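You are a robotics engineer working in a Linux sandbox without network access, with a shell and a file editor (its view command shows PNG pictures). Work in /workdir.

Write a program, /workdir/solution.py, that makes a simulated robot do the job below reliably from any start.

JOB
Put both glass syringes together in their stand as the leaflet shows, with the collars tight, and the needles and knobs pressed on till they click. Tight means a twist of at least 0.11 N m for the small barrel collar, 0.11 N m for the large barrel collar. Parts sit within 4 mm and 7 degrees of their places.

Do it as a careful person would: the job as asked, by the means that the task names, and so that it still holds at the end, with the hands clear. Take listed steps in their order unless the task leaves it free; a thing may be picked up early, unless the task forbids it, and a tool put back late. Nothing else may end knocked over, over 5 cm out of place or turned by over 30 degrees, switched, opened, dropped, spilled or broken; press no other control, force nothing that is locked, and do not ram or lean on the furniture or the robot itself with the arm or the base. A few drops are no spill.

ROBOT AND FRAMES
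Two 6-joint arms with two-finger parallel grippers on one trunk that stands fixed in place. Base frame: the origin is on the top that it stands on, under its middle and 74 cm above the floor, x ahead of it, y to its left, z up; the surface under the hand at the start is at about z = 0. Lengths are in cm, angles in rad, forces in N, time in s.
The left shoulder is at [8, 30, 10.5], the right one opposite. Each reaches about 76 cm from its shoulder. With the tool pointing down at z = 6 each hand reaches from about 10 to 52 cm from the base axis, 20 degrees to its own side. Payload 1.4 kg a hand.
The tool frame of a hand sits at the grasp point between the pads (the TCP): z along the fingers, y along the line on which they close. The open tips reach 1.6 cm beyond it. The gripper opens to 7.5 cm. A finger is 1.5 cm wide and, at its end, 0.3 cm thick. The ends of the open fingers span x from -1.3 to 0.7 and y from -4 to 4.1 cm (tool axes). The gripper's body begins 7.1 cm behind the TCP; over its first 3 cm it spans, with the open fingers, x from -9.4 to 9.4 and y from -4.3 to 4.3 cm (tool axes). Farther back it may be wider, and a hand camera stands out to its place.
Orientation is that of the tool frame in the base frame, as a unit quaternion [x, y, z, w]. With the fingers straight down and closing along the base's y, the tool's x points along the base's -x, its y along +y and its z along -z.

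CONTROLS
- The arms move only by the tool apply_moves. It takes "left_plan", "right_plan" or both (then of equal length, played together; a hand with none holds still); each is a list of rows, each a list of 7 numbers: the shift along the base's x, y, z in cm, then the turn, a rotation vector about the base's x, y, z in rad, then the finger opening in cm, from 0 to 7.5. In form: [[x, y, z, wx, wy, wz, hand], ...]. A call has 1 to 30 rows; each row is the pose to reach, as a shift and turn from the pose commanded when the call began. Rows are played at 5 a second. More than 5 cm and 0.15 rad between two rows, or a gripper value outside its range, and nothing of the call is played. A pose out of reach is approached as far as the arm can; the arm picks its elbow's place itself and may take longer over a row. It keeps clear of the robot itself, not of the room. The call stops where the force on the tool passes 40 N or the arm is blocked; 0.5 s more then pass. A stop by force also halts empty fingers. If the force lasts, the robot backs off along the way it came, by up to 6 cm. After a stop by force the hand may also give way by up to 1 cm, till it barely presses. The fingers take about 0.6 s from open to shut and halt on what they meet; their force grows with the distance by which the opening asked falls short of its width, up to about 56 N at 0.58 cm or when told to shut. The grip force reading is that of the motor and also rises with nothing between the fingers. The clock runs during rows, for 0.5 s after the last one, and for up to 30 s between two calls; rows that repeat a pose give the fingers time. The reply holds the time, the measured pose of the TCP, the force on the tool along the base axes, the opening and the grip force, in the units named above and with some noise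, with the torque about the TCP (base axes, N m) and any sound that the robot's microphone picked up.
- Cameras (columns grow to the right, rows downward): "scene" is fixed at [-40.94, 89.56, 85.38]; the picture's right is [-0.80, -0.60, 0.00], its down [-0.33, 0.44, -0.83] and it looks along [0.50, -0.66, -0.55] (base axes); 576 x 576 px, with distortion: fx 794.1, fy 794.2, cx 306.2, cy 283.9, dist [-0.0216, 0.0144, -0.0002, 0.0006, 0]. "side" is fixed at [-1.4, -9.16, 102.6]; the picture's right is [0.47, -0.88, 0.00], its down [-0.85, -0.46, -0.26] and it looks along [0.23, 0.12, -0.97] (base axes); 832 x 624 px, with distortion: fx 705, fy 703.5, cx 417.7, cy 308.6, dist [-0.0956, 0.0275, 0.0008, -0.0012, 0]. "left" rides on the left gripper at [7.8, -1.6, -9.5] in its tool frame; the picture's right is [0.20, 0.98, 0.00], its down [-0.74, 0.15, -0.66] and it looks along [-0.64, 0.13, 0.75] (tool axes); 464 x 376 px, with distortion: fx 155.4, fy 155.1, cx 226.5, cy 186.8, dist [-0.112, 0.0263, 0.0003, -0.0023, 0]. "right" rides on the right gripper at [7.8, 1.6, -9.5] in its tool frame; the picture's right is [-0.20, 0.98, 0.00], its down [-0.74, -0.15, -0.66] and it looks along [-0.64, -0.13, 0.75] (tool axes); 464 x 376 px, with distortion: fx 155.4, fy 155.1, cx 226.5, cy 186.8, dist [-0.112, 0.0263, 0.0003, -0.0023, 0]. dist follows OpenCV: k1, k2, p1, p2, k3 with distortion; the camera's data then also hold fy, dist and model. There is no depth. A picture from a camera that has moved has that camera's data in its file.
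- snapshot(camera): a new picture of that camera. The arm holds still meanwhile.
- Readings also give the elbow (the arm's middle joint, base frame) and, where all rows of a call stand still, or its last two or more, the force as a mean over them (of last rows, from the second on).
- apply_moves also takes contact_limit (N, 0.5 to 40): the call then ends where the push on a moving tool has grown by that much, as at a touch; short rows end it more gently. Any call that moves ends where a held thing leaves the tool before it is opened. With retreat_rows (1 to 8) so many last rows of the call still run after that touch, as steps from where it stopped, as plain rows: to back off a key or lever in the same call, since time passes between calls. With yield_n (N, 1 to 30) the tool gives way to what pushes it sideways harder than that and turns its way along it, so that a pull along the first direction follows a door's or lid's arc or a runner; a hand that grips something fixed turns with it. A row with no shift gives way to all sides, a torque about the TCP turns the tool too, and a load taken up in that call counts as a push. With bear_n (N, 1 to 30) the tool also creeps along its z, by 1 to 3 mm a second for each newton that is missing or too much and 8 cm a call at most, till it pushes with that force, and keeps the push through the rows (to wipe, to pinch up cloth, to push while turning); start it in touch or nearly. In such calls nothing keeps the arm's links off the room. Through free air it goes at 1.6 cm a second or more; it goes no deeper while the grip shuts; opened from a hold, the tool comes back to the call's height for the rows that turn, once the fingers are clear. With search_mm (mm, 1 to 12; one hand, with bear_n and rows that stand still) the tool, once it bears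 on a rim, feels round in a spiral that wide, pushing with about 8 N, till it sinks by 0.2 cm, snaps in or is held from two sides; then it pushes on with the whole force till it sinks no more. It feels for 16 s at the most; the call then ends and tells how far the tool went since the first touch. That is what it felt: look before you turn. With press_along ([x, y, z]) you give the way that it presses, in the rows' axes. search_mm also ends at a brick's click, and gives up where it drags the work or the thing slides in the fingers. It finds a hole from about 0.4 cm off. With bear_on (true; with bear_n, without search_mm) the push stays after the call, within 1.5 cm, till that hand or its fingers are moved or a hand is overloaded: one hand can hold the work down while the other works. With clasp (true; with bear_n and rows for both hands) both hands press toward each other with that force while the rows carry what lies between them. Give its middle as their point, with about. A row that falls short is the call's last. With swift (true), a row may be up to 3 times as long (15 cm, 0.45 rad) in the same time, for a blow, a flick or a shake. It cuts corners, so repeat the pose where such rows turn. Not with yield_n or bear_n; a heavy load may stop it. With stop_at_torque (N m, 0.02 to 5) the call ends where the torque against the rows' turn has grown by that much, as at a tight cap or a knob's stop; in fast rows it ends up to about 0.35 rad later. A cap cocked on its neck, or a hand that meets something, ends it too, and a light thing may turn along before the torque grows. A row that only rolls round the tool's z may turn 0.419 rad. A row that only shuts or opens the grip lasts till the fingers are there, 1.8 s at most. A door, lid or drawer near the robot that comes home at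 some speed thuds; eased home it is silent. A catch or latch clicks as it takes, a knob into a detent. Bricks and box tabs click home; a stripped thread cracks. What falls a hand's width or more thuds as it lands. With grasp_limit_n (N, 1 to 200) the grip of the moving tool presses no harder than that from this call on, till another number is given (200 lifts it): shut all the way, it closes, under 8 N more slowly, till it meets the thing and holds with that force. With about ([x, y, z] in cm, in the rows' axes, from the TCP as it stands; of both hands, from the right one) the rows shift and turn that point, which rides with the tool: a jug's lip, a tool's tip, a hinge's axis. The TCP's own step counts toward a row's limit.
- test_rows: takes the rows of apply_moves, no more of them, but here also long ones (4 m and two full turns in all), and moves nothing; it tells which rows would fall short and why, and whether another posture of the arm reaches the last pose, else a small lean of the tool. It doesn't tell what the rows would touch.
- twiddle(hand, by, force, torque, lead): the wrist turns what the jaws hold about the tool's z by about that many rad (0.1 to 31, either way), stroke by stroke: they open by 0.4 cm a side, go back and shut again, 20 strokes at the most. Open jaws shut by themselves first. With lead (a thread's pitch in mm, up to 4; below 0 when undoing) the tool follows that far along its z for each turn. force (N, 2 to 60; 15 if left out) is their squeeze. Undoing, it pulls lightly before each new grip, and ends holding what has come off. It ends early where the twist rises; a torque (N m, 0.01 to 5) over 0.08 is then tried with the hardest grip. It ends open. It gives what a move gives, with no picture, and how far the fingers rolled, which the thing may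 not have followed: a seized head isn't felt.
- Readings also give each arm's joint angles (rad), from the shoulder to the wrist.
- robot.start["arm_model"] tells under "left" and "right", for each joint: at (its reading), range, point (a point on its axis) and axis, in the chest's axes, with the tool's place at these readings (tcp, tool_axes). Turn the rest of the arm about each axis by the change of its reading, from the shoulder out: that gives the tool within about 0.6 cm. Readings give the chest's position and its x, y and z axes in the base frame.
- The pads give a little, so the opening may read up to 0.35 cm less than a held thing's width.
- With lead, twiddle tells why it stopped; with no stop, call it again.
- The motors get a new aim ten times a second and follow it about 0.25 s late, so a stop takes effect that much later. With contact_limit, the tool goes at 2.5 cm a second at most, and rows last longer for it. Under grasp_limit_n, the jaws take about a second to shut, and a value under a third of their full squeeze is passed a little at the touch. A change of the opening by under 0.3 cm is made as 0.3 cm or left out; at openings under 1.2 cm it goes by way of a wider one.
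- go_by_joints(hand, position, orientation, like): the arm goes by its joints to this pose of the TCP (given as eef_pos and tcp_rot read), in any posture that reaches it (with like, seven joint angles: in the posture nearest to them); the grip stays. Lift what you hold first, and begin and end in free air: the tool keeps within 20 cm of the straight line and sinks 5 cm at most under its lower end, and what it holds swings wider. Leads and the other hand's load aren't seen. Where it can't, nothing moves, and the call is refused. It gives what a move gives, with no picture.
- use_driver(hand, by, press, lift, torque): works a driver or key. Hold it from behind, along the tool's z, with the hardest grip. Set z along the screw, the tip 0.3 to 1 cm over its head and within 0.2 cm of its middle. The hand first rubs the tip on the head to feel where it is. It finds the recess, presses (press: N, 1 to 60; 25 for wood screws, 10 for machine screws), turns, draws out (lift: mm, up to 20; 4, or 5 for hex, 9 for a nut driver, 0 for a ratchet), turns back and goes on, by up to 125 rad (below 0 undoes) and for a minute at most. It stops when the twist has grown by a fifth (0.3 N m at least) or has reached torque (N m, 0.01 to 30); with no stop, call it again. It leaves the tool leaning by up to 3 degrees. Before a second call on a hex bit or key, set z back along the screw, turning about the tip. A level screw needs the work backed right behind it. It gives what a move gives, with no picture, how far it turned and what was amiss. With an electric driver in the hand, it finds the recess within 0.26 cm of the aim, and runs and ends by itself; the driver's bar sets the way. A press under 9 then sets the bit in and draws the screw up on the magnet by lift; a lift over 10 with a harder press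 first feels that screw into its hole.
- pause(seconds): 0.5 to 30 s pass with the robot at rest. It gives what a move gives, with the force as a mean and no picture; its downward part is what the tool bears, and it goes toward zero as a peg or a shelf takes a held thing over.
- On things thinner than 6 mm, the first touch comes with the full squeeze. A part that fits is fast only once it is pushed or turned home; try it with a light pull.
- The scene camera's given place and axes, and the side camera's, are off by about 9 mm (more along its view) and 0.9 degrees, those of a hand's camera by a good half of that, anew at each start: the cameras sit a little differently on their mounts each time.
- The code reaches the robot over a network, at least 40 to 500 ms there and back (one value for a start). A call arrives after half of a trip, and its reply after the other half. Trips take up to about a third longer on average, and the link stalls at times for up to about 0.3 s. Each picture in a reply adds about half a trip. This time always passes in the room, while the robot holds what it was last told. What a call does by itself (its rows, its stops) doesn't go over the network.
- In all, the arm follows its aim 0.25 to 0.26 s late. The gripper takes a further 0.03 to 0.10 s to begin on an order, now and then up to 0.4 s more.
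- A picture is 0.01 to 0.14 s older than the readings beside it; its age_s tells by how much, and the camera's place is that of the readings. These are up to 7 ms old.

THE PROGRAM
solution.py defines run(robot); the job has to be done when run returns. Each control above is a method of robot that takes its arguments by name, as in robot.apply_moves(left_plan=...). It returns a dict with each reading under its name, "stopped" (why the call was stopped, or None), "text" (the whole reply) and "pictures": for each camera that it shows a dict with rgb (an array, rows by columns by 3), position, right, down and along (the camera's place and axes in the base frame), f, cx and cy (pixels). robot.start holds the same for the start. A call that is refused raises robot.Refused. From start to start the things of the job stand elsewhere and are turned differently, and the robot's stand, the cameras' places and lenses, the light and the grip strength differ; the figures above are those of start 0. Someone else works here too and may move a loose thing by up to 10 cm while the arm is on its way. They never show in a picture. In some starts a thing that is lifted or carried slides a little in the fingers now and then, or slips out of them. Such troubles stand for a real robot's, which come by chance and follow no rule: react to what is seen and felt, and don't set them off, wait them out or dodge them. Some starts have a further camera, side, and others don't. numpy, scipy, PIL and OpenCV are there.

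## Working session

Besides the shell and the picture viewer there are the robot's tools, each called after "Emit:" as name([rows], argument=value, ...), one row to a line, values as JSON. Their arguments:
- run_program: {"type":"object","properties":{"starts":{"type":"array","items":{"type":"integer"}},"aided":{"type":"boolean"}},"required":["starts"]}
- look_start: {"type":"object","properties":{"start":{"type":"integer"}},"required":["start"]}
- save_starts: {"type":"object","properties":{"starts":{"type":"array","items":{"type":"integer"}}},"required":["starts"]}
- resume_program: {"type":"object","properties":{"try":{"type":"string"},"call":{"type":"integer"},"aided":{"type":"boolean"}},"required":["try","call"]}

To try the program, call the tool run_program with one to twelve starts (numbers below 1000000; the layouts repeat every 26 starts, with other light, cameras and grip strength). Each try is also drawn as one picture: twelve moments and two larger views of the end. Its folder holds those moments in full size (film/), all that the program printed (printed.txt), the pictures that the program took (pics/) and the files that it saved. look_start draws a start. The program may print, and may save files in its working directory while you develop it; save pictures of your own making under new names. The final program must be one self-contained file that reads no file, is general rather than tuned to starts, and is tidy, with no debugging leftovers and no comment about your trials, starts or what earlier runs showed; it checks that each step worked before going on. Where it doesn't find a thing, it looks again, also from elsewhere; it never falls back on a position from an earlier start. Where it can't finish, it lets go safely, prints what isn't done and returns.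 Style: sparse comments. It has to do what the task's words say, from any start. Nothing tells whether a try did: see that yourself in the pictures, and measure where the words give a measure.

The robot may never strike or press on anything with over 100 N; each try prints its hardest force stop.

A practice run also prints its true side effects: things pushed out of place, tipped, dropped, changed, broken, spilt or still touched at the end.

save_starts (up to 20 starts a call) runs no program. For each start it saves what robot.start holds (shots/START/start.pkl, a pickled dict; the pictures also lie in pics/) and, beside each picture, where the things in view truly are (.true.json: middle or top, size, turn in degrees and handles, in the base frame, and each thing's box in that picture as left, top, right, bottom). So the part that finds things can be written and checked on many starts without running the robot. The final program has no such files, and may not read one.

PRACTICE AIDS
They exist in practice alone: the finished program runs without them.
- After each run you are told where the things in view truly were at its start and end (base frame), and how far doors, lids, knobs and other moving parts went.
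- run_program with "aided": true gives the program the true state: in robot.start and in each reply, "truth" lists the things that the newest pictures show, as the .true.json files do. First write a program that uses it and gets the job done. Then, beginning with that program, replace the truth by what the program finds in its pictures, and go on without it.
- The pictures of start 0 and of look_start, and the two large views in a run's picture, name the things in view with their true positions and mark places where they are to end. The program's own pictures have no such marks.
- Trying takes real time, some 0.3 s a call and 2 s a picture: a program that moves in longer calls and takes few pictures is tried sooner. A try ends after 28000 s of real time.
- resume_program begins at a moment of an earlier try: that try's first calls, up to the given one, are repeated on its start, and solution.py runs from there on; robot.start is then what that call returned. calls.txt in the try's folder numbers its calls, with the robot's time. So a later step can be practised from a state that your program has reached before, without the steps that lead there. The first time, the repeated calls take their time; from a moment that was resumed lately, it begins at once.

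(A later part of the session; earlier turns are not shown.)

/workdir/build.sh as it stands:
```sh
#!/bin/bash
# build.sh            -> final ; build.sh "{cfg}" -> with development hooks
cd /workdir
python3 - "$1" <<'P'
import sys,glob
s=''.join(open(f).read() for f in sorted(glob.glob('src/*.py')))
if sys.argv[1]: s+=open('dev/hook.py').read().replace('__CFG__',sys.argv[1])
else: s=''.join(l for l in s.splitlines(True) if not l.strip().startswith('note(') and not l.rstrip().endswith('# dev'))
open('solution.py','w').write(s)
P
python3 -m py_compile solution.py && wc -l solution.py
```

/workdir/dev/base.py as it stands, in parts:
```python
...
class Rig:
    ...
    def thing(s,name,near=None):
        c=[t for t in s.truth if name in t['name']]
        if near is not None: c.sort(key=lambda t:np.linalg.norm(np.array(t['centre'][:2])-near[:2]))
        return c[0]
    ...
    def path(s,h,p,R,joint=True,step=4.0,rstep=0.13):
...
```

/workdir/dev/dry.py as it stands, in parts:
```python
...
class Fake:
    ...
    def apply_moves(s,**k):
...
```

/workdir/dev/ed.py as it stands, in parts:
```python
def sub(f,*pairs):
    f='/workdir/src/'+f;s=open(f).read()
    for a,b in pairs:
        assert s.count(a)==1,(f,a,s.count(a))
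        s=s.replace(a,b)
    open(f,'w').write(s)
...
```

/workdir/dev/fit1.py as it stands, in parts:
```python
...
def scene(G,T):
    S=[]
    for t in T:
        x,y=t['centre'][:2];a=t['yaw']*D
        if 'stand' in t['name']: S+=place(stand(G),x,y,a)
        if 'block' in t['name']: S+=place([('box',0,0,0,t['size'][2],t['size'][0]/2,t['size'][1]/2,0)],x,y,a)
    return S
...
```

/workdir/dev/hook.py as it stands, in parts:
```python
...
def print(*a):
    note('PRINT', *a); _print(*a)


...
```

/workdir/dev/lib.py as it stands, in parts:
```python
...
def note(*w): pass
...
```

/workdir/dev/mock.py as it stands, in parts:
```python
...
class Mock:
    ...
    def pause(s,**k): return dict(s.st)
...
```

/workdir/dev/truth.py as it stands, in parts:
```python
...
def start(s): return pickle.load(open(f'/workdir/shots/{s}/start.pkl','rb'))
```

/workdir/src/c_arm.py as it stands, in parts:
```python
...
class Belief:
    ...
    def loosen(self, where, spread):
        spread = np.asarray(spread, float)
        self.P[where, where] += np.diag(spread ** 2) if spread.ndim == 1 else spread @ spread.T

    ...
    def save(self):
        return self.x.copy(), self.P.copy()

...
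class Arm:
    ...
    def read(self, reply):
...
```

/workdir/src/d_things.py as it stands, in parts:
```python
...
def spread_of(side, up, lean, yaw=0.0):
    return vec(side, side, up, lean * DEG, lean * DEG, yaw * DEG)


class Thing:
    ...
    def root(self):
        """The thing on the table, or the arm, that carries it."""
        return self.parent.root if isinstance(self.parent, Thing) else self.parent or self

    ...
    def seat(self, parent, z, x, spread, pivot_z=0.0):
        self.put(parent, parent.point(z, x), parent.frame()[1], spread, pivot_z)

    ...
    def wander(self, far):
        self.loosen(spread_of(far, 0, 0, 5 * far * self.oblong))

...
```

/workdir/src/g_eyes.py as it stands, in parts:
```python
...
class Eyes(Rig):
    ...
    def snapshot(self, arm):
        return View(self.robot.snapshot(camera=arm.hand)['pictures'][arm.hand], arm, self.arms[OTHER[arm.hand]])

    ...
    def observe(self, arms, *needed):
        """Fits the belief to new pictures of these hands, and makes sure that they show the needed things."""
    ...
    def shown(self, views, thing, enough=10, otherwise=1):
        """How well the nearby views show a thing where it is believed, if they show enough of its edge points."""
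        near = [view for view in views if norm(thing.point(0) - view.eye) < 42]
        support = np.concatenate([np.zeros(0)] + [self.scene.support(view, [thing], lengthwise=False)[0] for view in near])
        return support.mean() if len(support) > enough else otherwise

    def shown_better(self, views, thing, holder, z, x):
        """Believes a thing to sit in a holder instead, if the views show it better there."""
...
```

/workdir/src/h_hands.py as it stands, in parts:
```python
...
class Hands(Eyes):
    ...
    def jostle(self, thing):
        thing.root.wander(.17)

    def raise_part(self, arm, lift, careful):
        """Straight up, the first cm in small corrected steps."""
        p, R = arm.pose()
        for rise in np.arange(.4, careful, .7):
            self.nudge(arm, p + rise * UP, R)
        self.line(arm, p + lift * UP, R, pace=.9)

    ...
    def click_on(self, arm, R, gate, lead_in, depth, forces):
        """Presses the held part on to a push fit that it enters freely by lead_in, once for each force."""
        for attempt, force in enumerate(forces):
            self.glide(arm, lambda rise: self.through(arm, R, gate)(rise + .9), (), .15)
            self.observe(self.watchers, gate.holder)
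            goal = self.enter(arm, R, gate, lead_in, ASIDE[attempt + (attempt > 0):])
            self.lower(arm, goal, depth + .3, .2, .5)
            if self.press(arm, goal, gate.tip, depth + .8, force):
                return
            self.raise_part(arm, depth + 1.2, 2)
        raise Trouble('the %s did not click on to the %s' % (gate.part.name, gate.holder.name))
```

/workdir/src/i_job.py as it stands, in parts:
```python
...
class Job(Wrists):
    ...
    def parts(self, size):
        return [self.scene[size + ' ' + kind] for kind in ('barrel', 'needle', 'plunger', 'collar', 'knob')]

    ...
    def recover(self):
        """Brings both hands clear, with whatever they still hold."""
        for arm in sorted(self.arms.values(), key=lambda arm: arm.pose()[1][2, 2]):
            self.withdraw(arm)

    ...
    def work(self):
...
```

```bash
cd /workdir && sed -n 14,56p src/e_wfit.py; sed -n 14,30p src/e_view.py; sed -n 84,130p src/e_xmap.py
```

```text
    """Points and tangents of the hand's silhouette in its own camera, in tool axes."""
    out = [0, width / 2, 0]
    near = np.vstack([(FINGER_EDGES + out)[[width > 3, True, True]], (NEAR_FINGER_EDGES + out)[[True, width > 3, width > 3]],
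                      WRIST_EDGES[[True, True, width > 6]]])
    far = (FINGER_EDGES + out)[[width > 6, width > 3, width > 6], ::-1] * [1, -1, 1]
    ends = (np.vstack([near, far]) * [1, SIDE[hand], 1])[:, ::SIDE[hand]]
    P = [np.linspace(a, b, max(3, int(3 * norm(b - a)))) for a, b in ends]
    return np.vstack(P), np.repeat(unit(ends[:, 1] - ends[:, 0]), [len(p) for p in P], 0)


def assign(places, strength, expected, spread):
    """Where each edge is taken to be, and how surely."""
    w = strength * np.exp(-.5 * ((places - expected[:, None]) / np.reshape(spread, (-1, 1))) ** 2)
    return (w * places).sum(1) / (w.sum(1) + 1e-9), w.sum(1) / (w.sum(1) + .15)


def fit_edges(belief, K, noise, sample):
    """Updates the belief by edges and returns how unlikely the change was. K gives the shifts and turns of bodies
    against the camera, noise what it leaves out; sample gives the edges' Jacobian in those terms and a search."""
    x0, C = belief.x.copy(), K @ belief.P @ K.T + np.diag(noise ** 2)
    z, g = np.zeros(len(K)), np.zeros(len(K))
    for share in (1, .5, .2):
        J, search = sample()
        if not len(J):
            return 0.0
        doubt = np.minimum(np.sqrt(((J @ C) * J).sum(1)), 6)
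        places, strength = search(math.ceil(3 + 2 * share * doubt.max()))
        places = places + (J @ (K @ (belief.x - x0)))[:, None]
        for k in (1, .85, .7, .55, .45, .35):
            spread = .6 + share * k * doubt
            y, w = assign(places, strength, J @ z, spread)
            w = w / (2 * spread ** 2)
            H = J.T @ (J * w[:, None])
            M = np.linalg.inv(np.eye(len(K)) + H @ C)
            g = M @ (J.T @ (w * y))
            z = C @ g
        belief.x = x0 + belief.P @ K.T @ g
    gain = belief.P @ K.T
    belief.P = belief.P - gain @ M @ H @ gain.T
    belief.P = (belief.P + belief.P.T) / 2
    return g @ z / 2


class View:
    """A hand camera's picture with the arm's state when it was taken."""

    def __init__(self, picture, arm, other):
        self.arm, self.motors, self.play, self.width = arm, arm.motors_of(picture), arm.play, arm.width
        self.other = other, other.motors, other.width
        self.rgb = np.ascontiguousarray(picture['rgb'][..., :3])
        self.size = vec(*self.rgb.shape[1::-1])
        self.focal = vec(picture['f'], picture.get('fy', picture['f']))
        self.centre = vec(picture['cx'], picture['cy'])
        self.bend = vec(*picture.get('dist', np.zeros(5)))
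        self.smooth = cv2.GaussianBlur(self.rgb.astype(np.float32), (0, 0), .6)
        self.place()
        self.mask_robot()

    def place(self):
        self.links = self.arm.to_links(self.motors, self.play)
def fill(scene, block):
    """Believes a block's parts to stand in it."""
    kind, z, share = HOLDS[block.name]
    for size in SIZES:
        scene[size + ' ' + kind].seat(block, z, SLOT[size] * share, spread_of(.04, .02, 1), 2)


def fit_stored(scene, views, things):
    """Fits things to earlier views; returns the mean support."""
    support = [np.zeros(1)]
    for view in views:
        scene.belief.fade(view.arm.jitter, 0, JITTER)
        scene.fit(view, things)
        support += scene.support(view, things)
        scene.belief.fade(view.arm.jitter, 0, JITTER)
    return np.concatenate(support).mean()


def find(scene, thing, views):
    """Tries the likely places of a thing against the views' edges and keeps the best, if it is good."""
    belief, trials = scene.belief, []
    first, last_yaw = thing.name in HOLDS and not thing.ever_found, thing.yaw
    places = candidates(scene, thing, views, 4)
    saved = belief.save()
    for score, foot, yaw in places:
        if score < max(.18, places[0][0] - .35):
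            continue
        yaw += math.pi * (abs(wrap(yaw - last_yaw)) > math.pi / 2)
        belief.restore(saved)
        thing.put(None, foot, rot(2, yaw), spread_of(.6, 0, 0, 2.5 * thing.oblong))
        shown = [len(scene.edges(view, [thing])[0][0]) for view in views]
        best = [views[i] for i in np.argsort(shown)[::-1][:5] if shown[i] > 6]
        support = fit_stored(scene, best, [thing])
        trials.append((support + .3 * score, support, belief.save(), thing.turn))
        note('   try', thing.name, thing.point(0), score, support, len(best))
    belief.restore(saved)
    thing.found = bool(trials) and max(t[1] for t in trials) > .5
    if thing.found:
        _, _, state, thing.turn = max(trials, key=lambda t: t[0])
        belief.restore(state)
        thing.ever_found = True
        if first:
            fill(scene, thing)
    return thing.found


def turn_round(scene, thing):
```

```bash
cd /workdir && python3 - <<'P'
import glob,re,numpy as np
rows=[]
for f in sorted(glob.glob('runs/03[0-6]_*/log.txt')):
    L=open(f).read().split('\n')
    for i,l in enumerate(L):
        m=re.search(r'DONE fit needle \((\w+)',l)
        if not m: continue
        s=m.group(1)[0]
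        j=i
        while j>0 and not re.search(r'plan \w+ barrel',L[j]): j-=1
        pl=re.findall(r'\[(-?[\d.]+) (-?[\d.]+)\]',L[j]); hand=L[j].split()[5]
        if len(pl)<2: continue
        tilt,head=map(float,pl[-2])
        k=next(x for x in range(j,i) if 'press 3' in L[x])
        nofirst=sum('press 3:' in L[x] for x in range(j,i))>1
        see=[x for x in L[j:k] if ' see ' in x][-1]
        g=lambda n:(lambda m: np.array(list(map(float,m.group(1).split()))) if m else None)(re.search(n+r' \S+ \[([^\]]*)\]',see))
        b,n=g(s+'bar'),g(s+'nee')
        if b is None or n is None: continue
        d=b-n; c,sn=np.cos(np.radians(head)),np.sin(np.radians(head))
        got=float(re.search(r'press 3: (\S+)',L[k]).group(1))
        rows.append((d[0]*c+d[1]*sn,-d[0]*sn+d[1]*c,d[2],got,nofirst,hand=='left'))
R=np.array(rows,float); print(len(R),R.mean(0).round(3),R.std(0).round(3)); print(R[R[:,4]>0].round(2)); print(np.corrcoef(R[:,:4].T).round(2))
P
```

```text
48 [ 0.019 -0.013  0.146  0.139  0.104  0.688] [0.056 0.066 0.076 0.082 0.305 0.464]
[[ 0.03 -0.1   0.3   0.14  1.    0.  ]
 [ 0.    0.1   0.    0.31  1.    1.  ]
 [-0.03  0.1   0.1  -0.05  1.    0.  ]
 [ 0.    0.    0.2   0.18  1.    0.  ]
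 [ 0.    0.    0.2   0.02  1.    1.  ]]
[[ 1.   -0.03 -0.3   0.37]
 [-0.03  1.   -0.2  -0.08]
 [-0.3  -0.2   1.   -0.25]
 [ 0.37 -0.08 -0.25  1.  ]]
```

```bash
cd /workdir && grep -n "shown_better" src/*.py; python3 - <<'P'
import glob,re,numpy as np
out=[]
for f in sorted(glob.glob('runs/0[23][0-9]_*/log.txt')):
    L=open(f).read().split('\n')
    for i,l in enumerate(L):
        m=re.search(r'DONE fit needle \((\w+)',l)
        if not m: continue
        s=m.group(1)[0]
        v=[re.search(s+r'nee ([\d.]+)/(\d+)',x) for x in L[i-2:i] if ' see ' in x]
        v=[(float(m.group(1)),int(m.group(2))) for m in v if m]
        if v: out.append((round(sum(a*b for a,b in v)/sum(b for a,b in v),2),sum(b for a,b in v),f[5:16]))
out.sort(); print(len(out),out[:10])
P
```

```text
src/g_eyes.py:176:    def shown_better(self, views, thing, holder, z, x):
src/i_job.py:37:        if self.shown_better(self.observe(self.watchers), needle, block, z, x):
78 [(0.26, 14, '020_start35'), (0.27, 16, '025_start35'), (0.38, 11, '020_start28'), (0.53, 112, '029_start57'), (0.54, 102, '029_start72'), (0.55, 11, '025_start28'), (0.55, 106, '029_start69'), (0.56, 110, '029_start54'), (0.57, 102, '029_start73'), (0.59, 15, '025_start26')]
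```

```bash
cd /workdir && cp -r src dev/src_035 && python3 - <<'P'
import sys; sys.path.insert(0,'dev')
from ed import sub
sub('src/g_eyes.py',
('''    def shown_better(self, views, thing, holder, z, x):
        """Believes a thing to sit in a holder instead, if the views show it better there."""
        before, parent, turn, saved = self.shown(views, thing), thing.parent, thing.turn, self.belief.save()
        thing.seat(holder, z, x, spread_of(.04, .02, 1), 2)
        if self.shown(views, thing, otherwise=0) > before + .1:
            return True
''','''    def stayed_behind(self, views, thing, holder, z, x):
        """Believes a thing to be still in its holder, if the views show it better there or miss it where it should be."""
        before, parent, turn, saved = self.shown(views, thing), thing.parent, thing.turn, self.belief.save()
        missed = self.shown(views, thing, 25) < .35
        thing.seat(holder, z, x, spread_of(.04, .02, 1), 2)
        if missed or self.shown(views, thing, otherwise=0) > before + .1:
            return True
'''))
sub('src/i_job.py',
('''        if self.shown_better(self.observe(self.watchers), needle, block, z, x):
''','''        if self.stayed_behind(self.observe(self.watchers), needle, block, z, x):
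            self.unsettle(needle)
'''))
sub('src/h_hands.py',
('''    def raise_part(self, arm, lift, careful):''','''    def unsettle(self, part):
        """A part that was pressed on in vain may have been pushed askew, and what carries it too."""
        part.root.wander(.4)
        part.loosen(spread_of(.3, .05, 4), part.height)

    def raise_part(self, arm, lift, careful):'''),
('''            self.raise_part(arm, depth + 1.2, 2)
''','''            self.raise_part(arm, depth + 1.2, 2)
            self.unsettle(gate.holder)
'''))
P
ls runs/036_start100/ck*; cat > dev/do100.py <<'P'
barrel, needle = job.parts('small')[:2]; block = job.scene['needle block']
for a in job.arms.values(): a.read(robot.start)
job.jostle(block)
z, x = .6, -3
x = barrel.home_x
if job.stayed_behind(job.observe(job.watchers), needle, block, z, x):
    job.unsettle(needle)
    barrel.home, barrel.home_x, barrel.home_z = job.scene['stand'], SLOT['small'], BARREL_SEAT
    note('stayed')
    job.recover()
job.work()
P
./build.sh "dict(guard=3000, resume='/workdir/runs/036_start100/ck0190.pkl', until='seat barrel (small)', max_calls=400, do=open('/workdir/dev/do100.py').read())"
```

```text
runs/036_start100/ck0050.pkl
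runs/036_start100/ck0094.pkl
runs/036_start100/ck0139.pkl
runs/036_start100/ck0190.pkl
2304 solution.pyTraceback (most recent call last):
  File "<stdin>", line 3, in <module>
  File "/workdir/dev/ed.py", line 2, in sub
    f='/workdir/src/'+f;s=open(f).read()
                          ~~~~^^^
FileNotFoundError: [Errno 2] No such file or directory: '/workdir/src/src/g_eyes.py'
```

Emit:
resume_program(try="035_start100", call=190, aided=true)

```text
start 100: the program ran to its end; ended at 299 s after 0 calls; force stops 0; side effects: sy barrel small is still touched; picture: runs/046_start100/film.png
truly, at the start (base frame, cm): syringe stand middle [42.1, 16.7, 5.9], turned 75.0 degrees; small syringe barrel middle [42.8, 49.8, 4.1], turned -103.0 degrees; small syringe plunger middle [36.8, -0.9, 5.2], turned -78.0 degrees; large syringe barrel middle [40.7, 40.1, 4.7], turned -103.0 degrees; large syringe plunger middle [38.9, -10.7, 5.8], turned -78.0 degrees; capped syringe needle middle [23.1, 42.1, 3.8], turned -84.0 degrees; small barrel collar middle [23.6, 10.6, 0.7], turned -73.0 degrees; thumb knob middle [55.4, -5.5, 0.8], turned -63.0 degrees; capped syringe needle middle [23.7, 36.2, 3.8], turned -84.0 degrees; large barrel collar middle [18.2, -0.3, 0.7], turned -101.0 degrees; thumb knob middle [17.0, -16.8, 0.8], turned 52.0 degrees; barrel block middle [41.8, 45.0, 1.7], turned -103.0 degrees; needle block middle [23.4, 39.2, 2.2], turned -84.0 degrees; leaflet middle [62.0, 23.4, 13.3], turned -92.0 degrees; plunger block middle [37.8, -5.8, 0.8], turned -78.0 degrees
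truly, at the end (base frame, cm): syringe stand middle [42.1, 16.7, 5.9], turned 75.0 degrees; small syringe barrel middle [23.0, 42.2, 15.3], turned -127.0 degrees; small syringe plunger middle [36.8, -0.9, 5.2], turned -78.0 degrees; large syringe barrel middle [43.4, 21.6, 12.9], turned -132.0 degrees; large syringe plunger middle [38.9, -10.7, 5.8], turned -78.0 degrees; capped syringe needle middle [21.9, 41.0, 3.8], turned -80.0 degrees; small barrel collar middle [23.6, 10.6, 0.7], turned -73.0 degrees; thumb knob middle [55.4, -5.5, 0.8], turned -63.0 degrees; capped syringe needle middle [24.3, 35.8, 3.8], turned -63.0 degrees; large barrel collar middle [18.2, -0.3, 0.7], turned -101.0 degrees; thumb knob middle [17.0, -16.8, 0.8], turned 52.0 degrees; needle block middle [23.4, 38.7, 2.2], turned -75.0 degrees; barrel block middle [41.7, 44.9, 1.7], turned -103.0 degrees; leaflet middle [62.0, 23.4, 13.3], turned -92.0 degrees; plunger block middle [37.8, -5.8, 0.8], turned -78.0 degrees
Traceback (most recent call last):
  File "solution.py", line 2300, in run
    exec(CFG.get('do', 'job.work(); job.leave(); print([title(*s) for s in job.open_steps()])'))
    ~~~~^^^^^^^^^^^^^^^^^^^^^^^^^^^^^^^^^^^^^^^^^^^^^^^^^^^^^^^^^^^^^^^^^^^^^^^^^^^^^^^^^^^^^^^^
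  File "<string>", line 6, in <module>
AttributeError: 'Job' object has no attribute 'stayed_behind'

done 0 [] calls 190 real 0
```

```bash
cd /workdir && python3 - <<'P'
import sys; sys.path.insert(0,'dev')
from ed import sub
sub('g_eyes.py',
('''    def shown_better(self, views, thing, holder, z, x):
        """Believes a thing to sit in a holder instead, if the views show it better there."""
        before, parent, turn, saved = self.shown(views, thing), thing.parent, thing.turn, self.belief.save()
        thing.seat(holder, z, x, spread_of(.04, .02, 1), 2)
        if self.shown(views, thing, otherwise=0) > before + .1:
            return True
''','''    def stayed_behind(self, views, thing, holder, z, x):
        """Believes a thing to be still in its holder, if the views show it better there or miss it where it should be."""
        before, parent, turn, saved = self.shown(views, thing), thing.parent, thing.turn, self.belief.save()
        missed = self.shown(views, thing, 25) < .35
        thing.seat(holder, z, x, spread_of(.04, .02, 1), 2)
        if missed or self.shown(views, thing, otherwise=0) > before + .1:
            return True
'''))
sub('i_job.py',
('''        if self.shown_better(self.observe(self.watchers), needle, block, z, x):
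''','''        if self.stayed_behind(self.observe(self.watchers), needle, block, z, x):
            self.unsettle(needle)
'''))
sub('h_hands.py',
('''    def raise_part(self, arm, lift, careful):''','''    def unsettle(self, part):
        """A part that was pressed on in vain may have been pushed askew, and what carries it too."""
        part.root.wander(.4)
        part.loosen(spread_of(.3, .05, 4), part.height)

    def raise_part(self, arm, lift, careful):'''),
('''            self.raise_part(arm, depth + 1.2, 2)
''','''            self.raise_part(arm, depth + 1.2, 2)
            self.unsettle(gate.holder)
'''))
P
./build.sh "dict(guard=3000, resume='/workdir/runs/036_start100/ck0190.pkl', until='seat barrel (small)', max_calls=400, do=open('/workdir/dev/do100.py').read())"
```

```text
2312 solution.py
```

Emit:
resume_program(try="035_start100", call=190, aided=true)

```text
start 100: the program ran to its end; ended at 532 s after 211 calls; force stops 0; side effects: sy barrel small is still touched; picture: runs/047_start100/film.png
truly, at the start (base frame, cm): syringe stand middle [42.1, 16.7, 5.9], turned 75.0 degrees; small syringe barrel middle [42.8, 49.8, 4.1], turned -103.0 degrees; small syringe plunger middle [36.8, -0.9, 5.2], turned -78.0 degrees; large syringe barrel middle [40.7, 40.1, 4.7], turned -103.0 degrees; large syringe plunger middle [38.9, -10.7, 5.8], turned -78.0 degrees; capped syringe needle middle [23.1, 42.1, 3.8], turned -84.0 degrees; small barrel collar middle [23.6, 10.6, 0.7], turned -73.0 degrees; thumb knob middle [55.4, -5.5, 0.8], turned -63.0 degrees; capped syringe needle middle [23.7, 36.2, 3.8], turned -84.0 degrees; large barrel collar middle [18.2, -0.3, 0.7], turned -101.0 degrees; thumb knob middle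 [17.0, -16.8, 0.8], turned 52.0 degrees; barrel block middle [41.8, 45.0, 1.7], turned -103.0 degrees; needle block middle [23.4, 39.2, 2.2], turned -84.0 degrees; leaflet middle [62.0, 23.4, 13.3], turned -92.0 degrees; plunger block middle [37.8, -5.8, 0.8], turned -78.0 degrees
truly, at the end (base frame, cm): syringe stand middle [42.1, 16.7, 5.9], turned 75.0 degrees; small syringe barrel middle [23.5, 38.9, 7.3], turned 49.0 degrees; small syringe plunger middle [36.8, -0.9, 5.2], turned -78.0 degrees; large syringe barrel middle [43.4, 21.6, 12.9], turned -132.0 degrees; large syringe plunger middle [38.9, -10.7, 5.8], turned -78.0 degrees; small barrel collar middle [23.6, 10.6, 0.7], turned -73.0 degrees; thumb knob middle [55.4, -5.5, 0.8], turned -63.0 degrees; capped syringe needle middle [26.5, 37.8, 3.8], turned -53.0 degrees; large barrel collar middle [18.2, -0.3, 0.7], turned -101.0 degrees; thumb knob middle [17.0, -16.8, 0.8], turned 52.0 degrees; needle block middle [25.2, 40.5, 2.2], turned -65.0 degrees; barrel block middle [41.7, 44.9, 1.7], turned -103.0 degrees; plunger block middle [37.8, -5.8, 0.8], turned -78.0 degrees; leaflet middle [62.0, 23.4, 13.3], turned -92.0 degrees
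fit needle (small): the small barrel did not click on to the small needle
fit needle (small): the small barrel did not click on to the small needle
done 0 [] calls 401 real 238
```

```bash
cd /workdir && grep -v "held \[" runs/047_start100/log.txt | cut -c1-230 | head -70; ls runs/047_start100/*.jpg | head -30
```

```text
[192 0s] astray: needle block 0
[192 0s]    see right ssta 0.75/120 [-0.7 -0.6 0. ] | nblo 0.76/72 [-0.5 -0.4 0. ] | sbar 0.78/61 [-0.5 -0.5 0.1]t179 | snee 0.42/55 [0.5 0.7 5.5]t174 | lbar 0.72/73 [-0.6 -0.7 0. ] | lnee 0.79/33 [-0.6 -0.5 -0.1]t179
[192 0s]    see left nblo 0.79/113 [-0.5 -0.4 0. ] | sbar 0.77/112 [-0.5 -0.5 0.1]t179 | snee 0.11/44 [0.5 0.7 5.5]t174 | lnee 0.81/24 [-0.6 -0.5 -0.1]t179
[192 0s] stayed
[195 304s] plan small barrel left 1.08 [[32.67 -0.00] [32.67 -30.00]]
[197 306s]    see left nblo 0.80/123 [-0.5 -0.5 0. ] | sbar 0.73/120 [-0.4 -0.5 0.1]t179 | snee 0.76/24 [-0.1 -0.2 -0.2]t174 | lnee 0.81/24 [-0.6 -0.5 -0.1]t179
[198 308s]    watchers 2
[200 308s]    see right nblo 0.78/107 [-0.5 -0.5 0. ] | sbar 0.78/78 [-0.5 -0.5 0.1]t179 | snee 0.49/33 [-0.4 -0.4 -0.4]t175 | lnee 0.80/35 [-0.6 -0.5 -0.1]t179
[200 308s]    see left nblo 0.80/123 [-0.5 -0.5 0. ] | sbar 0.76/119 [-0.5 -0.5 0.1]t179 | snee 0.73/25 [-0.4 -0.4 -0.4]t175 | lnee 0.82/24 [-0.6 -0.5 -0.1]t179
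[201 311s]    glide miss [0.01 0.03 0.01] [0.17 0.08 0.  ] lag [-0.06  0.03 -0.02]
[203 311s]    see right nblo 0.77/107 [-0.5 -0.5 0. ] | sbar 0.79/80 [-0.5 -0.4 0. ]t179 | snee 0.50/34 [-0.3 -0.4 -0.6]t175 | lnee 0.77/35 [-0.6 -0.5 -0.1]t179
[203 311s]    see left nblo 0.79/126 [-0.5 -0.5 0. ] | sbar 0.76/122 [-0.5 -0.4 0. ]t179 | snee 0.66/26 [-0.3 -0.4 -0.6]t175 | lnee 0.79/24 [-0.6 -0.5 -0.1]t179
[210 319s]    glide miss [ 0.04 -0.02 -0.03] [-0.14  0.2  -0.31] lag [0.57 0.28 0.58]
[213 322s]    lower -0.23/0.15(2;0.12) -0.17/0.29(3;0.16) -0.05/0.35(4;0.20)
[219 328s]    lower 0.02/0.13(6;0.15) 0.16/0.19(5;0.10) 0.34/0.21(4;0.11) 0.50/0.24(4;0.10) 0.68/0.26(5;0.05) 0.87/0.27(5;0.11)
[220 329s]      press 3: 1.03 (5; 0.08; 0.2)
[221 330s]      press 6: 1.39 (8; 0.21; 0.6)
[222 332s]      press 9: 2.04 (8; 0.25; 0.8)
[223 333s]      press 4: 2.48 (4; 0.45; 0.9)
[224 334s]      press 0: 2.51 (3; 0.35; 0.9)
[230 341s]    glide miss [-0.01 -0.03 -0.03] [-0.34  0.    0.03] lag [0.1  0.09 0.09]
[232 341s]    see right nblo 0.25/99 [0.2 0.1 0. ] | sbar 0.78/76 [-0.5 -0.4 0.1]t179 | snee 0.64/32 [0.2 0.7 -0.4]t148 | lnee 0.72/35 [-0.5 -0.3 -0.1]
[232 341s]    see left nblo 0.23/126 [0.2 0.1 0. ] | sbar 0.76/119 [-0.5 -0.4 0.1]t179 | snee 0.55/26 [0.2 0.7 -0.4]t148 | lnee 0.60/24 [-0.5 -0.3 -0.1]
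[238 348s]    glide miss [ 0.04 -0.01  0.08] [-0.07  0.08 -0.05] lag [-0.1  -0.2  -0.16]
[240 350s]    lower -0.17/0.18(-0;0.04) -0.07/0.24(-1;0.12)
[246 356s]    !! None thud, thud
[246 356s]    SLIP? small barrel rel [ 0.77  0.41 -2.26] [-2.53  0.16 -2.21] tilt 144 centre [17.80 40.40 9.50] width 1.78
[246 356s]    lower 0.11/0.02(1;0.02) 0.30/0.02(0;0.08) 0.51/0.01(1;0.10) 0.68/0.04(-0;0.06) 0.86/0.07(-0;0.14) 1.11/-0.02(-1;0.34)
[247 357s]    !! None thud, thud
[247 357s]      press 3: 1.52 (1; 0.54; 1.8)
[248 358s]      press 1: 1.70 (1; 0.35; 0.9)
[249 359s]      press 0: 1.65 (0; 0.31; 1.1)
[254 365s]    glide miss [-0.07  0.02  0.07] [-0.16  0.24  0.18] lag [ 0.07 -0.02 -0.07]
[256 365s]    see right nblo 0.78/115 [-0.6 -0.4 0. ] | sbar 0.32/87 [2.8 -0.1 -0.4]t145 | snee 0.55/34 [-4.6 4.2 -0. ] | lnee 0.74/35 [-0.6 -0.5 -0.1]
[256 365s]    see left nblo 0.77/148 [-0.6 -0.4 0. ] | sbar 0.31/117 [2.8 -0.1 -0.4]t145 | snee 0.52/26 [-4.6 4.2 -0. ] | lnee 0.81/24 [-0.6 -0.5 -0.1]
[263 373s]    glide miss [-0.02  0.02  0.01] [-0.21  0.05  0.27] lag [0.05 0.01 0.16]
[264 374s]    lower -0.05/0.01(0;0.08)
[269 379s]    lower 0.10/0.05(-0;0.05) 0.30/0.05(0;0.06) 0.51/0.04(1;0.05) 0.76/-0.01(0;0.11) 0.93/0.02(0;0.04)
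[270 380s]      press 3: 1.37 (1; 0.38; 1.7)
[271 382s]      press 6: 2.27 (0; 0.83; 2.5)
[272 383s]    SLIP? small barrel rel [-2.54  0.12 -2.2 ] [-2.38  0.16 -2.29] tilt 146 centre [16.60 39.60 8.20] width 1.75
[272 383s]      press 3: 2.79 (1; 0.05; 0.3)
[273 384s]      press 0: 2.79 (-1; 0.52; 1.4)
[277 388s] PRINT fit needle (small): the small barrel did not click on to the small needle
[280 392s] plan small barrel left 1.06 [[33.17 67.50] [33.17 -30.00]]
[283 401s]    see left nblo 0.63/25 [-0.6 -0.6 0. ]
[284 407s]    watchers 2
[286 407s]    see right nblo 0.84/52 [-0.5 -0.5 0. ] | sbar 0.44/60 [0.4 2.7 -0.3]t146 | lnee 0.74/24 [-0.6 -0.6 -0.1]
[286 407s]    see left nblo 0.63/25 [-0.5 -0.5 0. ]
[287 409s]    glide miss [-0.01  0.09  0.01] [0.09 0.   0.08] lag [ 0.02 -0.09 -0.  ]
[289 409s]    see right nblo 0.84/52 [-0.5 -0.5 0. ] | sbar 0.46/60 [0.4 2.7 0.9]t146 | lnee 0.72/24 [-0.6 -0.6 -0.1]
[289 409s]    see left nblo 0.74/136 [-0.5 -0.5 0. ] | sbar 0.24/112 [0.4 2.7 0.9]t146 | snee 0.28/25 [-4.7 4.5 0. ] | lnee 0.79/26 [-0.6 -0.6 -0.1]
[292 413s]    glide miss [ 0.04 -0.    0.02] [-0.14 -0.32  0.13] lag [-0.13  0.08  0.  ]
[293 414s]    lower -0.03/-0.00(0;0.13)
[298 419s]    lower 0.12/0.05(2;0.05) 0.33/0.04(1;0.02) 0.56/0.02(-2;0.08) 0.72/0.06(2;0.07) 0.95/0.03(1;0.07)
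[299 420s]      press 3: 1.44 (1; 0.46; 1.2)
[300 421s]      press 1: 1.67 (1; 0.11; 0.5)
[301 422s]      press 0: 1.72 (0; 0.21; 0.8)
[306 428s]    glide miss [ 0.04 -0.05 -0.01] [-0.29  0.09 -0.28] lag [-0.01  0.    0.01]
[308 428s]    see right nblo 0.83/52 [-0.5 -0.5 0. ] | sbar 0.51/56 [0.4 2.6 2.2]t149 | lnee 0.73/24 [-0.6 -0.6 -0.1]
[308 428s]    see left nblo 0.73/141 [-0.5 -0.5 0. ] | sbar 0.19/78 [0.4 2.6 2.2]t149 | snee 0.29/26 [-3.9 4.4 0.1] | lnee 0.72/26 [-0.6 -0.6 -0.1]
[312 433s]    glide miss [-0.01 -0.03  0.07] [-0.14  0.41 -0.15] lag [ 0.06 -0.    0.12]
[313 434s]    lower -0.10/0.10(-0;0.05)
[318 439s]    lower 0.07/0.04(1;0.03) 0.37/-0.06(1;0.12) 0.50/0.00(1;0.10) 0.68/0.02(0;0.02) 0.91/-0.01(0;0.03)
[319 440s]      press 3: 1.44 (-2; 0.44; 1.2)
[320 441s]      press 1: 1.69 (2; 0.11; 0.4)
[321 442s]      press 0: 1.69 (1; 0.15; 0.7)
[326 448s]    glide miss [-0.   -0.08  0.03] [-0.09  0.08  0.06] lag [-0.02  0.1  -0.03]
[328 448s]    see right nblo 0.83/52 [-0.6 -0.5 0. ] | sbar 0.32/26 [0.3 2.2 3.1]t151 | snee 0.48/24 [-3.3 3.8 0.1] | lnee 0.74/24 [-0.6 -0.6 -0.1]
[328 448s]    see left nblo 0.70/146 [-0.6 -0.5 0. ] | sbar 0.31/56 [0.3 2.2 3.1]t151 | snee 0.31/27 [-3.3 3.8 0.1] | lnee 0.77/29 [-0.6 -0.6 -0.1]
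runs/047_start100/o0192l.jpg
runs/047_start100/o0192r.jpg
runs/047_start100/o0197l.jpg
runs/047_start100/o0200l.jpg
runs/047_start100/o0200r.jpg
runs/047_start100/o0203l.jpg
runs/047_start100/o0203r.jpg
runs/047_start100/o0232l.jpg
runs/047_start100/o0232r.jpg
runs/047_start100/o0256l.jpg
runs/047_start100/o0256r.jpg
runs/047_start100/o0283l.jpg
runs/047_start100/o0286l.jpg
runs/047_start100/o0286r.jpg
runs/047_start100/o0289l.jpg
runs/047_start100/o0289r.jpg
runs/047_start100/o0308l.jpg
runs/047_start100/o0308r.jpg
runs/047_start100/o0328l.jpg
runs/047_start100/o0328r.jpg
runs/047_start100/o0354l.jpg
runs/047_start100/o0357l.jpg
runs/047_start100/o0357r.jpg
runs/047_start100/o0363l.jpg
runs/047_start100/o0363r.jpg
runs/047_start100/o0391l.jpg
runs/047_start100/o0391r.jpg
```

```bash
cd /workdir && python3 - <<'P'
from PIL import Image, ImageDraw
import glob
runs=[('042',164),('043',167),('045',168),('044',169),('041',173),('037',178)]
W=Image.new('RGB',(6*320,2*480))
for i,(r,c) in enumerate(runs):
    for j,(cam,box) in enumerate((('right',(300,10,340,70+10)),('left',(215,45,255,105+0)))):
        f=sorted(glob.glob('runs/%s_start100/pics/*_%s.png'%(r,cam)))[-1]
        im=Image.open(f).convert('RGB')
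        if cam=='right': box=(300,15,356,99)
        else: box=(200,70,256,154)
        c2=im.crop(box).rotate(180).resize((320,480),Image.LANCZOS)
        ImageDraw.Draw(c2).text((4,4),'%d %s'%(c,cam),fill=(255,255,0))
        W.paste(c2,(i*320,j*480))
W.save('dev/m100.png')
P
```

```text
(no output)
```

View /workdir/dev/m100.png

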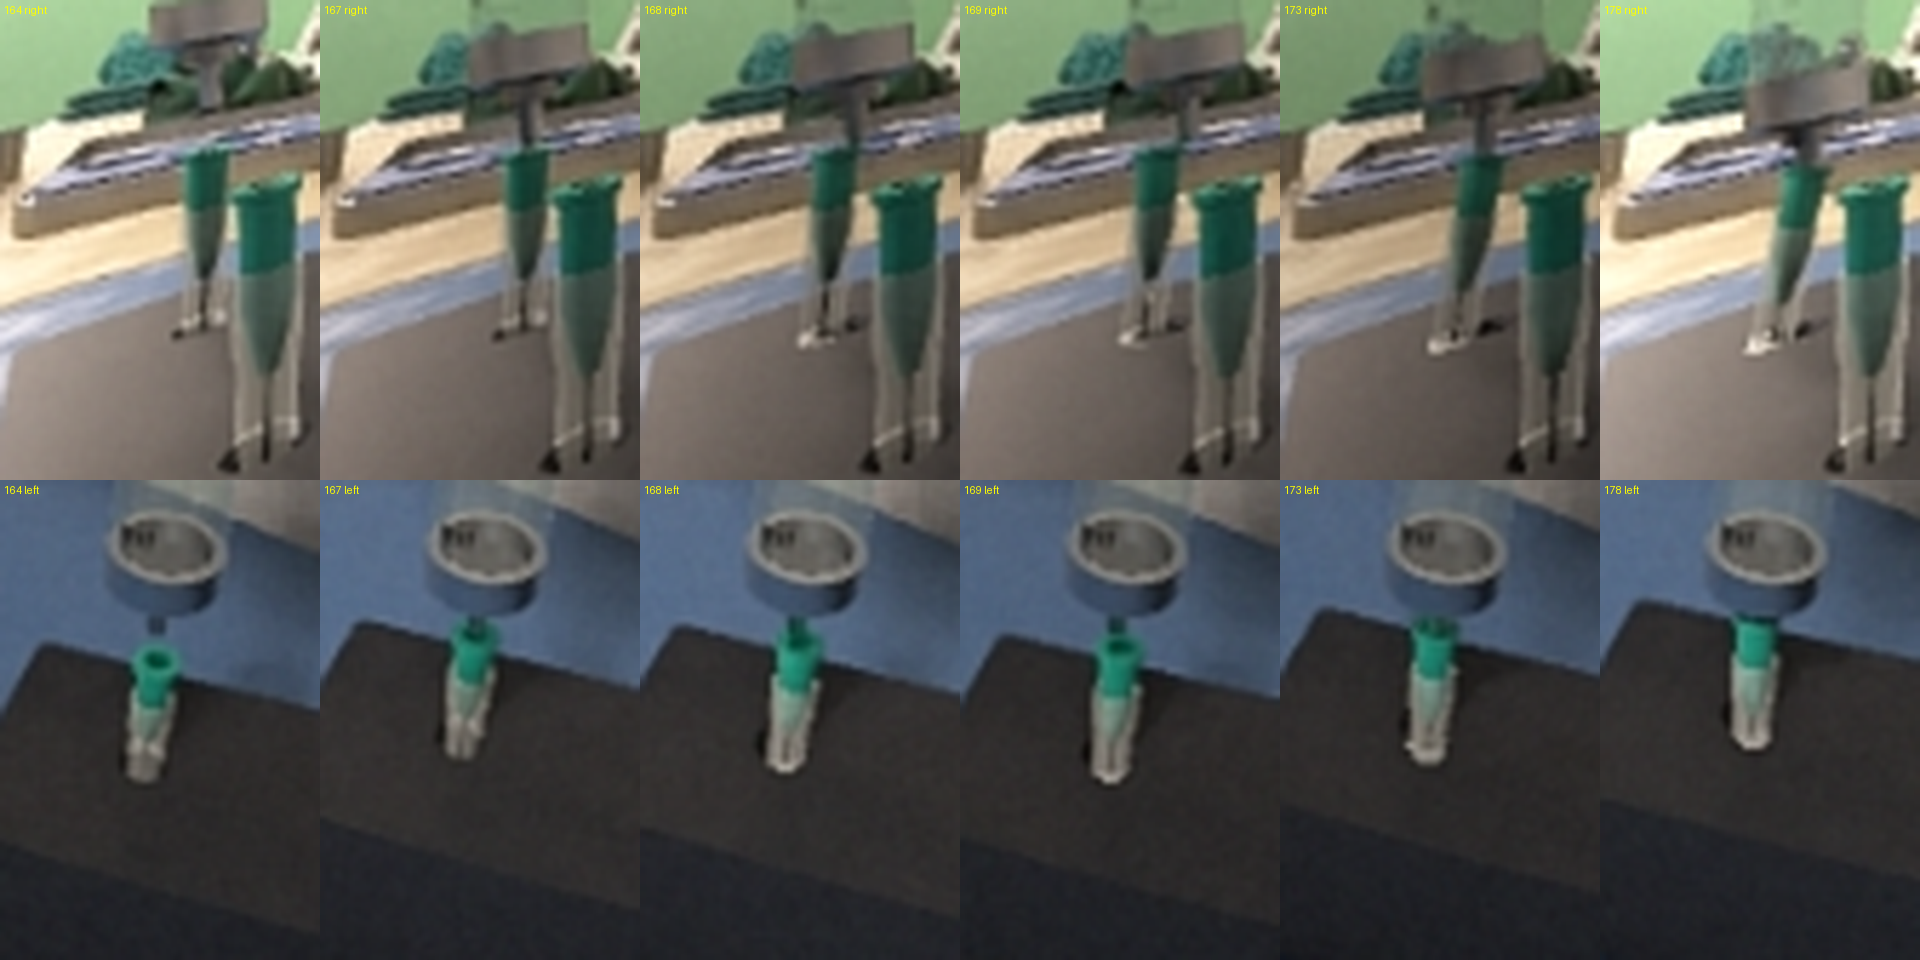

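```bash
cd /workdir && cat > solution.py <<'P'
def show(robot, what):
    r = robot.snapshot(camera='left')
    print(what, r['left_eef_pos'], r['left_ft_force'], [(t['centre'], t['tilt']) for t in r.get('truth', []) if ('needle' in t['name'] and t['centre'][1] > 38) or 'small syringe barrel' in t['name']])


def run(robot):
    show(robot, 'start')
    for i in range(3):
        robot.apply_moves(left_plan=[[0, 0, .5, 0, 0, 0, 0]])
        show(robot, 'up')
    robot.pause(seconds=3)
    show(robot, 'later')
P
```

```text
(no output)
```

Emit:
resume_program(try="035_start100", call=170, aided=true)

```text
start 100: the program crashed; ended at 277 s after 1 calls; force stops 0; side effects: sy barrel small is still touched; picture: runs/048_start100/film.png
truly, at the start (base frame, cm): syringe stand middle [42.1, 16.7, 5.9], turned 75.0 degrees; small syringe barrel middle [42.8, 49.8, 4.1], turned -103.0 degrees; small syringe plunger middle [36.8, -0.9, 5.2], turned -78.0 degrees; large syringe barrel middle [40.7, 40.1, 4.7], turned -103.0 degrees; large syringe plunger middle [38.9, -10.7, 5.8], turned -78.0 degrees; capped syringe needle middle [23.1, 42.1, 3.8], turned -84.0 degrees; small barrel collar middle [23.6, 10.6, 0.7], turned -73.0 degrees; thumb knob middle [55.4, -5.5, 0.8], turned -63.0 degrees; capped syringe needle middle [23.7, 36.2, 3.8], turned -84.0 degrees; large barrel collar middle [18.2, -0.3, 0.7], turned -101.0 degrees; thumb knob middle [17.0, -16.8, 0.8], turned 52.0 degrees; barrel block middle [41.8, 45.0, 1.7], turned -103.0 degrees; needle block middle [23.4, 39.2, 2.2], turned -84.0 degrees; leaflet middle [62.0, 23.4, 13.3], turned -92.0 degrees; plunger block middle [37.8, -5.8, 0.8], turned -78.0 degrees
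truly, at the end (base frame, cm): syringe stand middle [42.1, 16.7, 5.9], turned 75.0 degrees; small syringe barrel middle [23.3, 42.3, 10.6], turned -125.0 degrees; small syringe plunger middle [36.8, -0.9, 5.2], turned -78.0 degrees; large syringe barrel middle [43.4, 21.6, 12.9], turned -132.0 degrees; large syringe plunger middle [38.9, -10.7, 5.8], turned -78.0 degrees; capped syringe needle middle [22.8, 42.0, 3.8], turned -76.0 degrees; small barrel collar middle [23.6, 10.6, 0.7], turned -73.0 degrees; thumb knob middle [55.4, -5.5, 0.8], turned -63.0 degrees; capped syringe needle middle [23.7, 36.2, 3.8], turned -84.0 degrees; large barrel collar middle [18.2, -0.3, 0.7], turned -101.0 degrees; thumb knob middle [17.0, -16.8, 0.8], turned 52.0 degrees; needle block middle [23.4, 39.2, 2.2], turned -84.0 degrees; barrel block middle [41.7, 44.9, 1.7], turned -103.0 degrees; leaflet middle [62.0, 23.4, 13.3], turned -92.0 degrees; plunger block middle [37.8, -5.8, 0.8], turned -78.0 degrees
Traceback (most recent call last):
  File "solution.py", line 7, in run
    show(robot, 'start')
    ~~~~^^^^^^^^^^^^^^^^
  File "solution.py", line 3, in show
    print(what, r['left_eef_pos'], r['left_ft_force'], [(t['centre'], t['tilt']) for t in r.get('truth', []) if ('needle' in t['name'] and t['centre'][1] > 38) or 'small syringe barrel' in t['name']])
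                ~^^^^^^^^^^^^^^^^
KeyError: 'left_eef_pos'
```

```bash
cd /workdir && cat > solution.py <<'P'
def show(robot, what):
    r = robot.snapshot(camera='left')
    print(what, [(t['centre'], t['tilt']) for t in r.get('truth', []) if ('needle' in t['name'] and t['centre'][1] > 38) or 'small syringe barrel' in t['name']])


def run(robot):
    show(robot, 'start')
    for i in range(3):
        robot.apply_moves(left_plan=[[0, 0, .5, 0, 0, 0, 0]])
        show(robot, 'up')
    robot.pause(seconds=3)
    show(robot, 'later')
P
```

```text
(no output)
```

Emit:
resume_program(try="035_start100", call=170, aided=true)

```text
start 100: the program ran to its end; ended at 285 s after 9 calls; force stops 0; side effects: sy barrel small is still touched; picture: runs/049_start100/film.png
truly, at the start (base frame, cm): syringe stand middle [42.1, 16.7, 5.9], turned 75.0 degrees; small syringe barrel middle [42.8, 49.8, 4.1], turned -103.0 degrees; small syringe plunger middle [36.8, -0.9, 5.2], turned -78.0 degrees; large syringe barrel middle [40.7, 40.1, 4.7], turned -103.0 degrees; large syringe plunger middle [38.9, -10.7, 5.8], turned -78.0 degrees; capped syringe needle middle [23.1, 42.1, 3.8], turned -84.0 degrees; small barrel collar middle [23.6, 10.6, 0.7], turned -73.0 degrees; thumb knob middle [55.4, -5.5, 0.8], turned -63.0 degrees; capped syringe needle middle [23.7, 36.2, 3.8], turned -84.0 degrees; large barrel collar middle [18.2, -0.3, 0.7], turned -101.0 degrees; thumb knob middle [17.0, -16.8, 0.8], turned 52.0 degrees; barrel block middle [41.8, 45.0, 1.7], turned -103.0 degrees; needle block middle [23.4, 39.2, 2.2], turned -84.0 degrees; leaflet middle [62.0, 23.4, 13.3], turned -92.0 degrees; plunger block middle [37.8, -5.8,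 0.8], turned -78.0 degrees
truly, at the end (base frame, cm): syringe stand middle [42.1, 16.7, 5.9], turned 75.0 degrees; small syringe barrel middle [22.8, 42.0, 11.6], turned -125.0 degrees; small syringe plunger middle [36.8, -0.9, 5.2], turned -78.0 degrees; large syringe barrel middle [43.4, 21.6, 12.9], turned -132.0 degrees; large syringe plunger middle [38.9, -10.7, 5.8], turned -78.0 degrees; capped syringe needle middle [22.7, 42.0, 4.4], turned -84.0 degrees; small barrel collar middle [23.6, 10.6, 0.7], turned -73.0 degrees; thumb knob middle [55.4, -5.5, 0.8], turned -63.0 degrees; capped syringe needle middle [23.7, 36.2, 3.8], turned -84.0 degrees; large barrel collar middle [18.2, -0.3, 0.7], turned -101.0 degrees; thumb knob middle [17.0, -16.8, 0.8], turned 52.0 degrees; needle block middle [23.4, 39.2, 2.2], turned -84.0 degrees; barrel block middle [41.7, 44.9, 1.7], turned -103.0 degrees; leaflet middle [62.0, 23.4, 13.3], turned -92.0 degrees; plunger block middle [37.8, -5.8, 0.8], turned -78.0 degrees
start [([23.3, 42.3, 10.6], 178), ([22.8, 42.0, 3.8], 175), ([23.4, 39.2, 2.2], 0)]
up [([23.0, 42.1, 10.7], 180), ([22.7, 42.0, 3.9], 174), ([23.4, 39.2, 2.2], 0)]
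up [([22.9, 42.1, 11.1], 180), ([22.7, 42.0, 4.0], 174), ([23.4, 39.2, 2.2], 0)]
up [([22.8, 42.0, 11.6], 180), ([22.7, 42.0, 4.1], 174), ([23.4, 39.2, 2.2], 0)]
later [([22.8, 42.0, 11.6], 180), ([22.7, 42.0, 4.4], 175), ([23.4, 39.2, 2.2], 0)]
```

```bash
cd /workdir && cat > solution.py <<'P'
import numpy as np


def run(robot):
    rng = np.random.default_rng(1)
    pos = np.array(robot.start['left_eef_pos'])
    out = []

    def move(d):
        nonlocal pos
        r = robot.apply_moves(left_plan=[[*map(float, d), 0, 0, 0, 0]])
        pos = np.array(r['left_eef_pos'])
        return r

    def needle():
        T = [t for t in robot.snapshot(camera='left').get('truth', []) if 'syringe needle' in t['name'] and t['centre'][1] > 39]
        return (T[0]['centre'], T[0]['tilt']) if T else None

    for cycle in range(70):
        off = rng.uniform(-.2, .2, 2) if cycle else np.zeros(2)
        aim = np.array([22.73, 42.39]) + off
        if cycle:
            for _ in range(3):
                move(np.r_[aim, 13.1] - pos)
        lag, heard = 0, None
        for _ in range(8):
            z = pos[2]
            r = move(np.r_[aim - pos[:2], -.2])
            heard = heard or r.get('heard')
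            lag += .2 - (z - pos[2])
            if lag > .55:
                break
        low, n = pos.copy(), needle()
        out.append('%d:%+.2f,%+.2f z%.2f' % (cycle, *(low[:2] - [22.73, 42.39]), low[2]) + ('' if n and n[1] >= 179 else ' %s' % (n,)))
        if heard or not n or (n[1] < 177 and abs(n[0][0] - 23.1) + abs(n[0][1] - 42.1) > .35):
            move([0, 0, lag + .8])
            n = needle()
            out.append('lifted %s %s' % (n, heard))
            if heard or not n or n[1] < 178:
                break
        else:
            move([0, 0, lag + .5])
    print(' | '.join(out))
P
```

```text
(no output)
```

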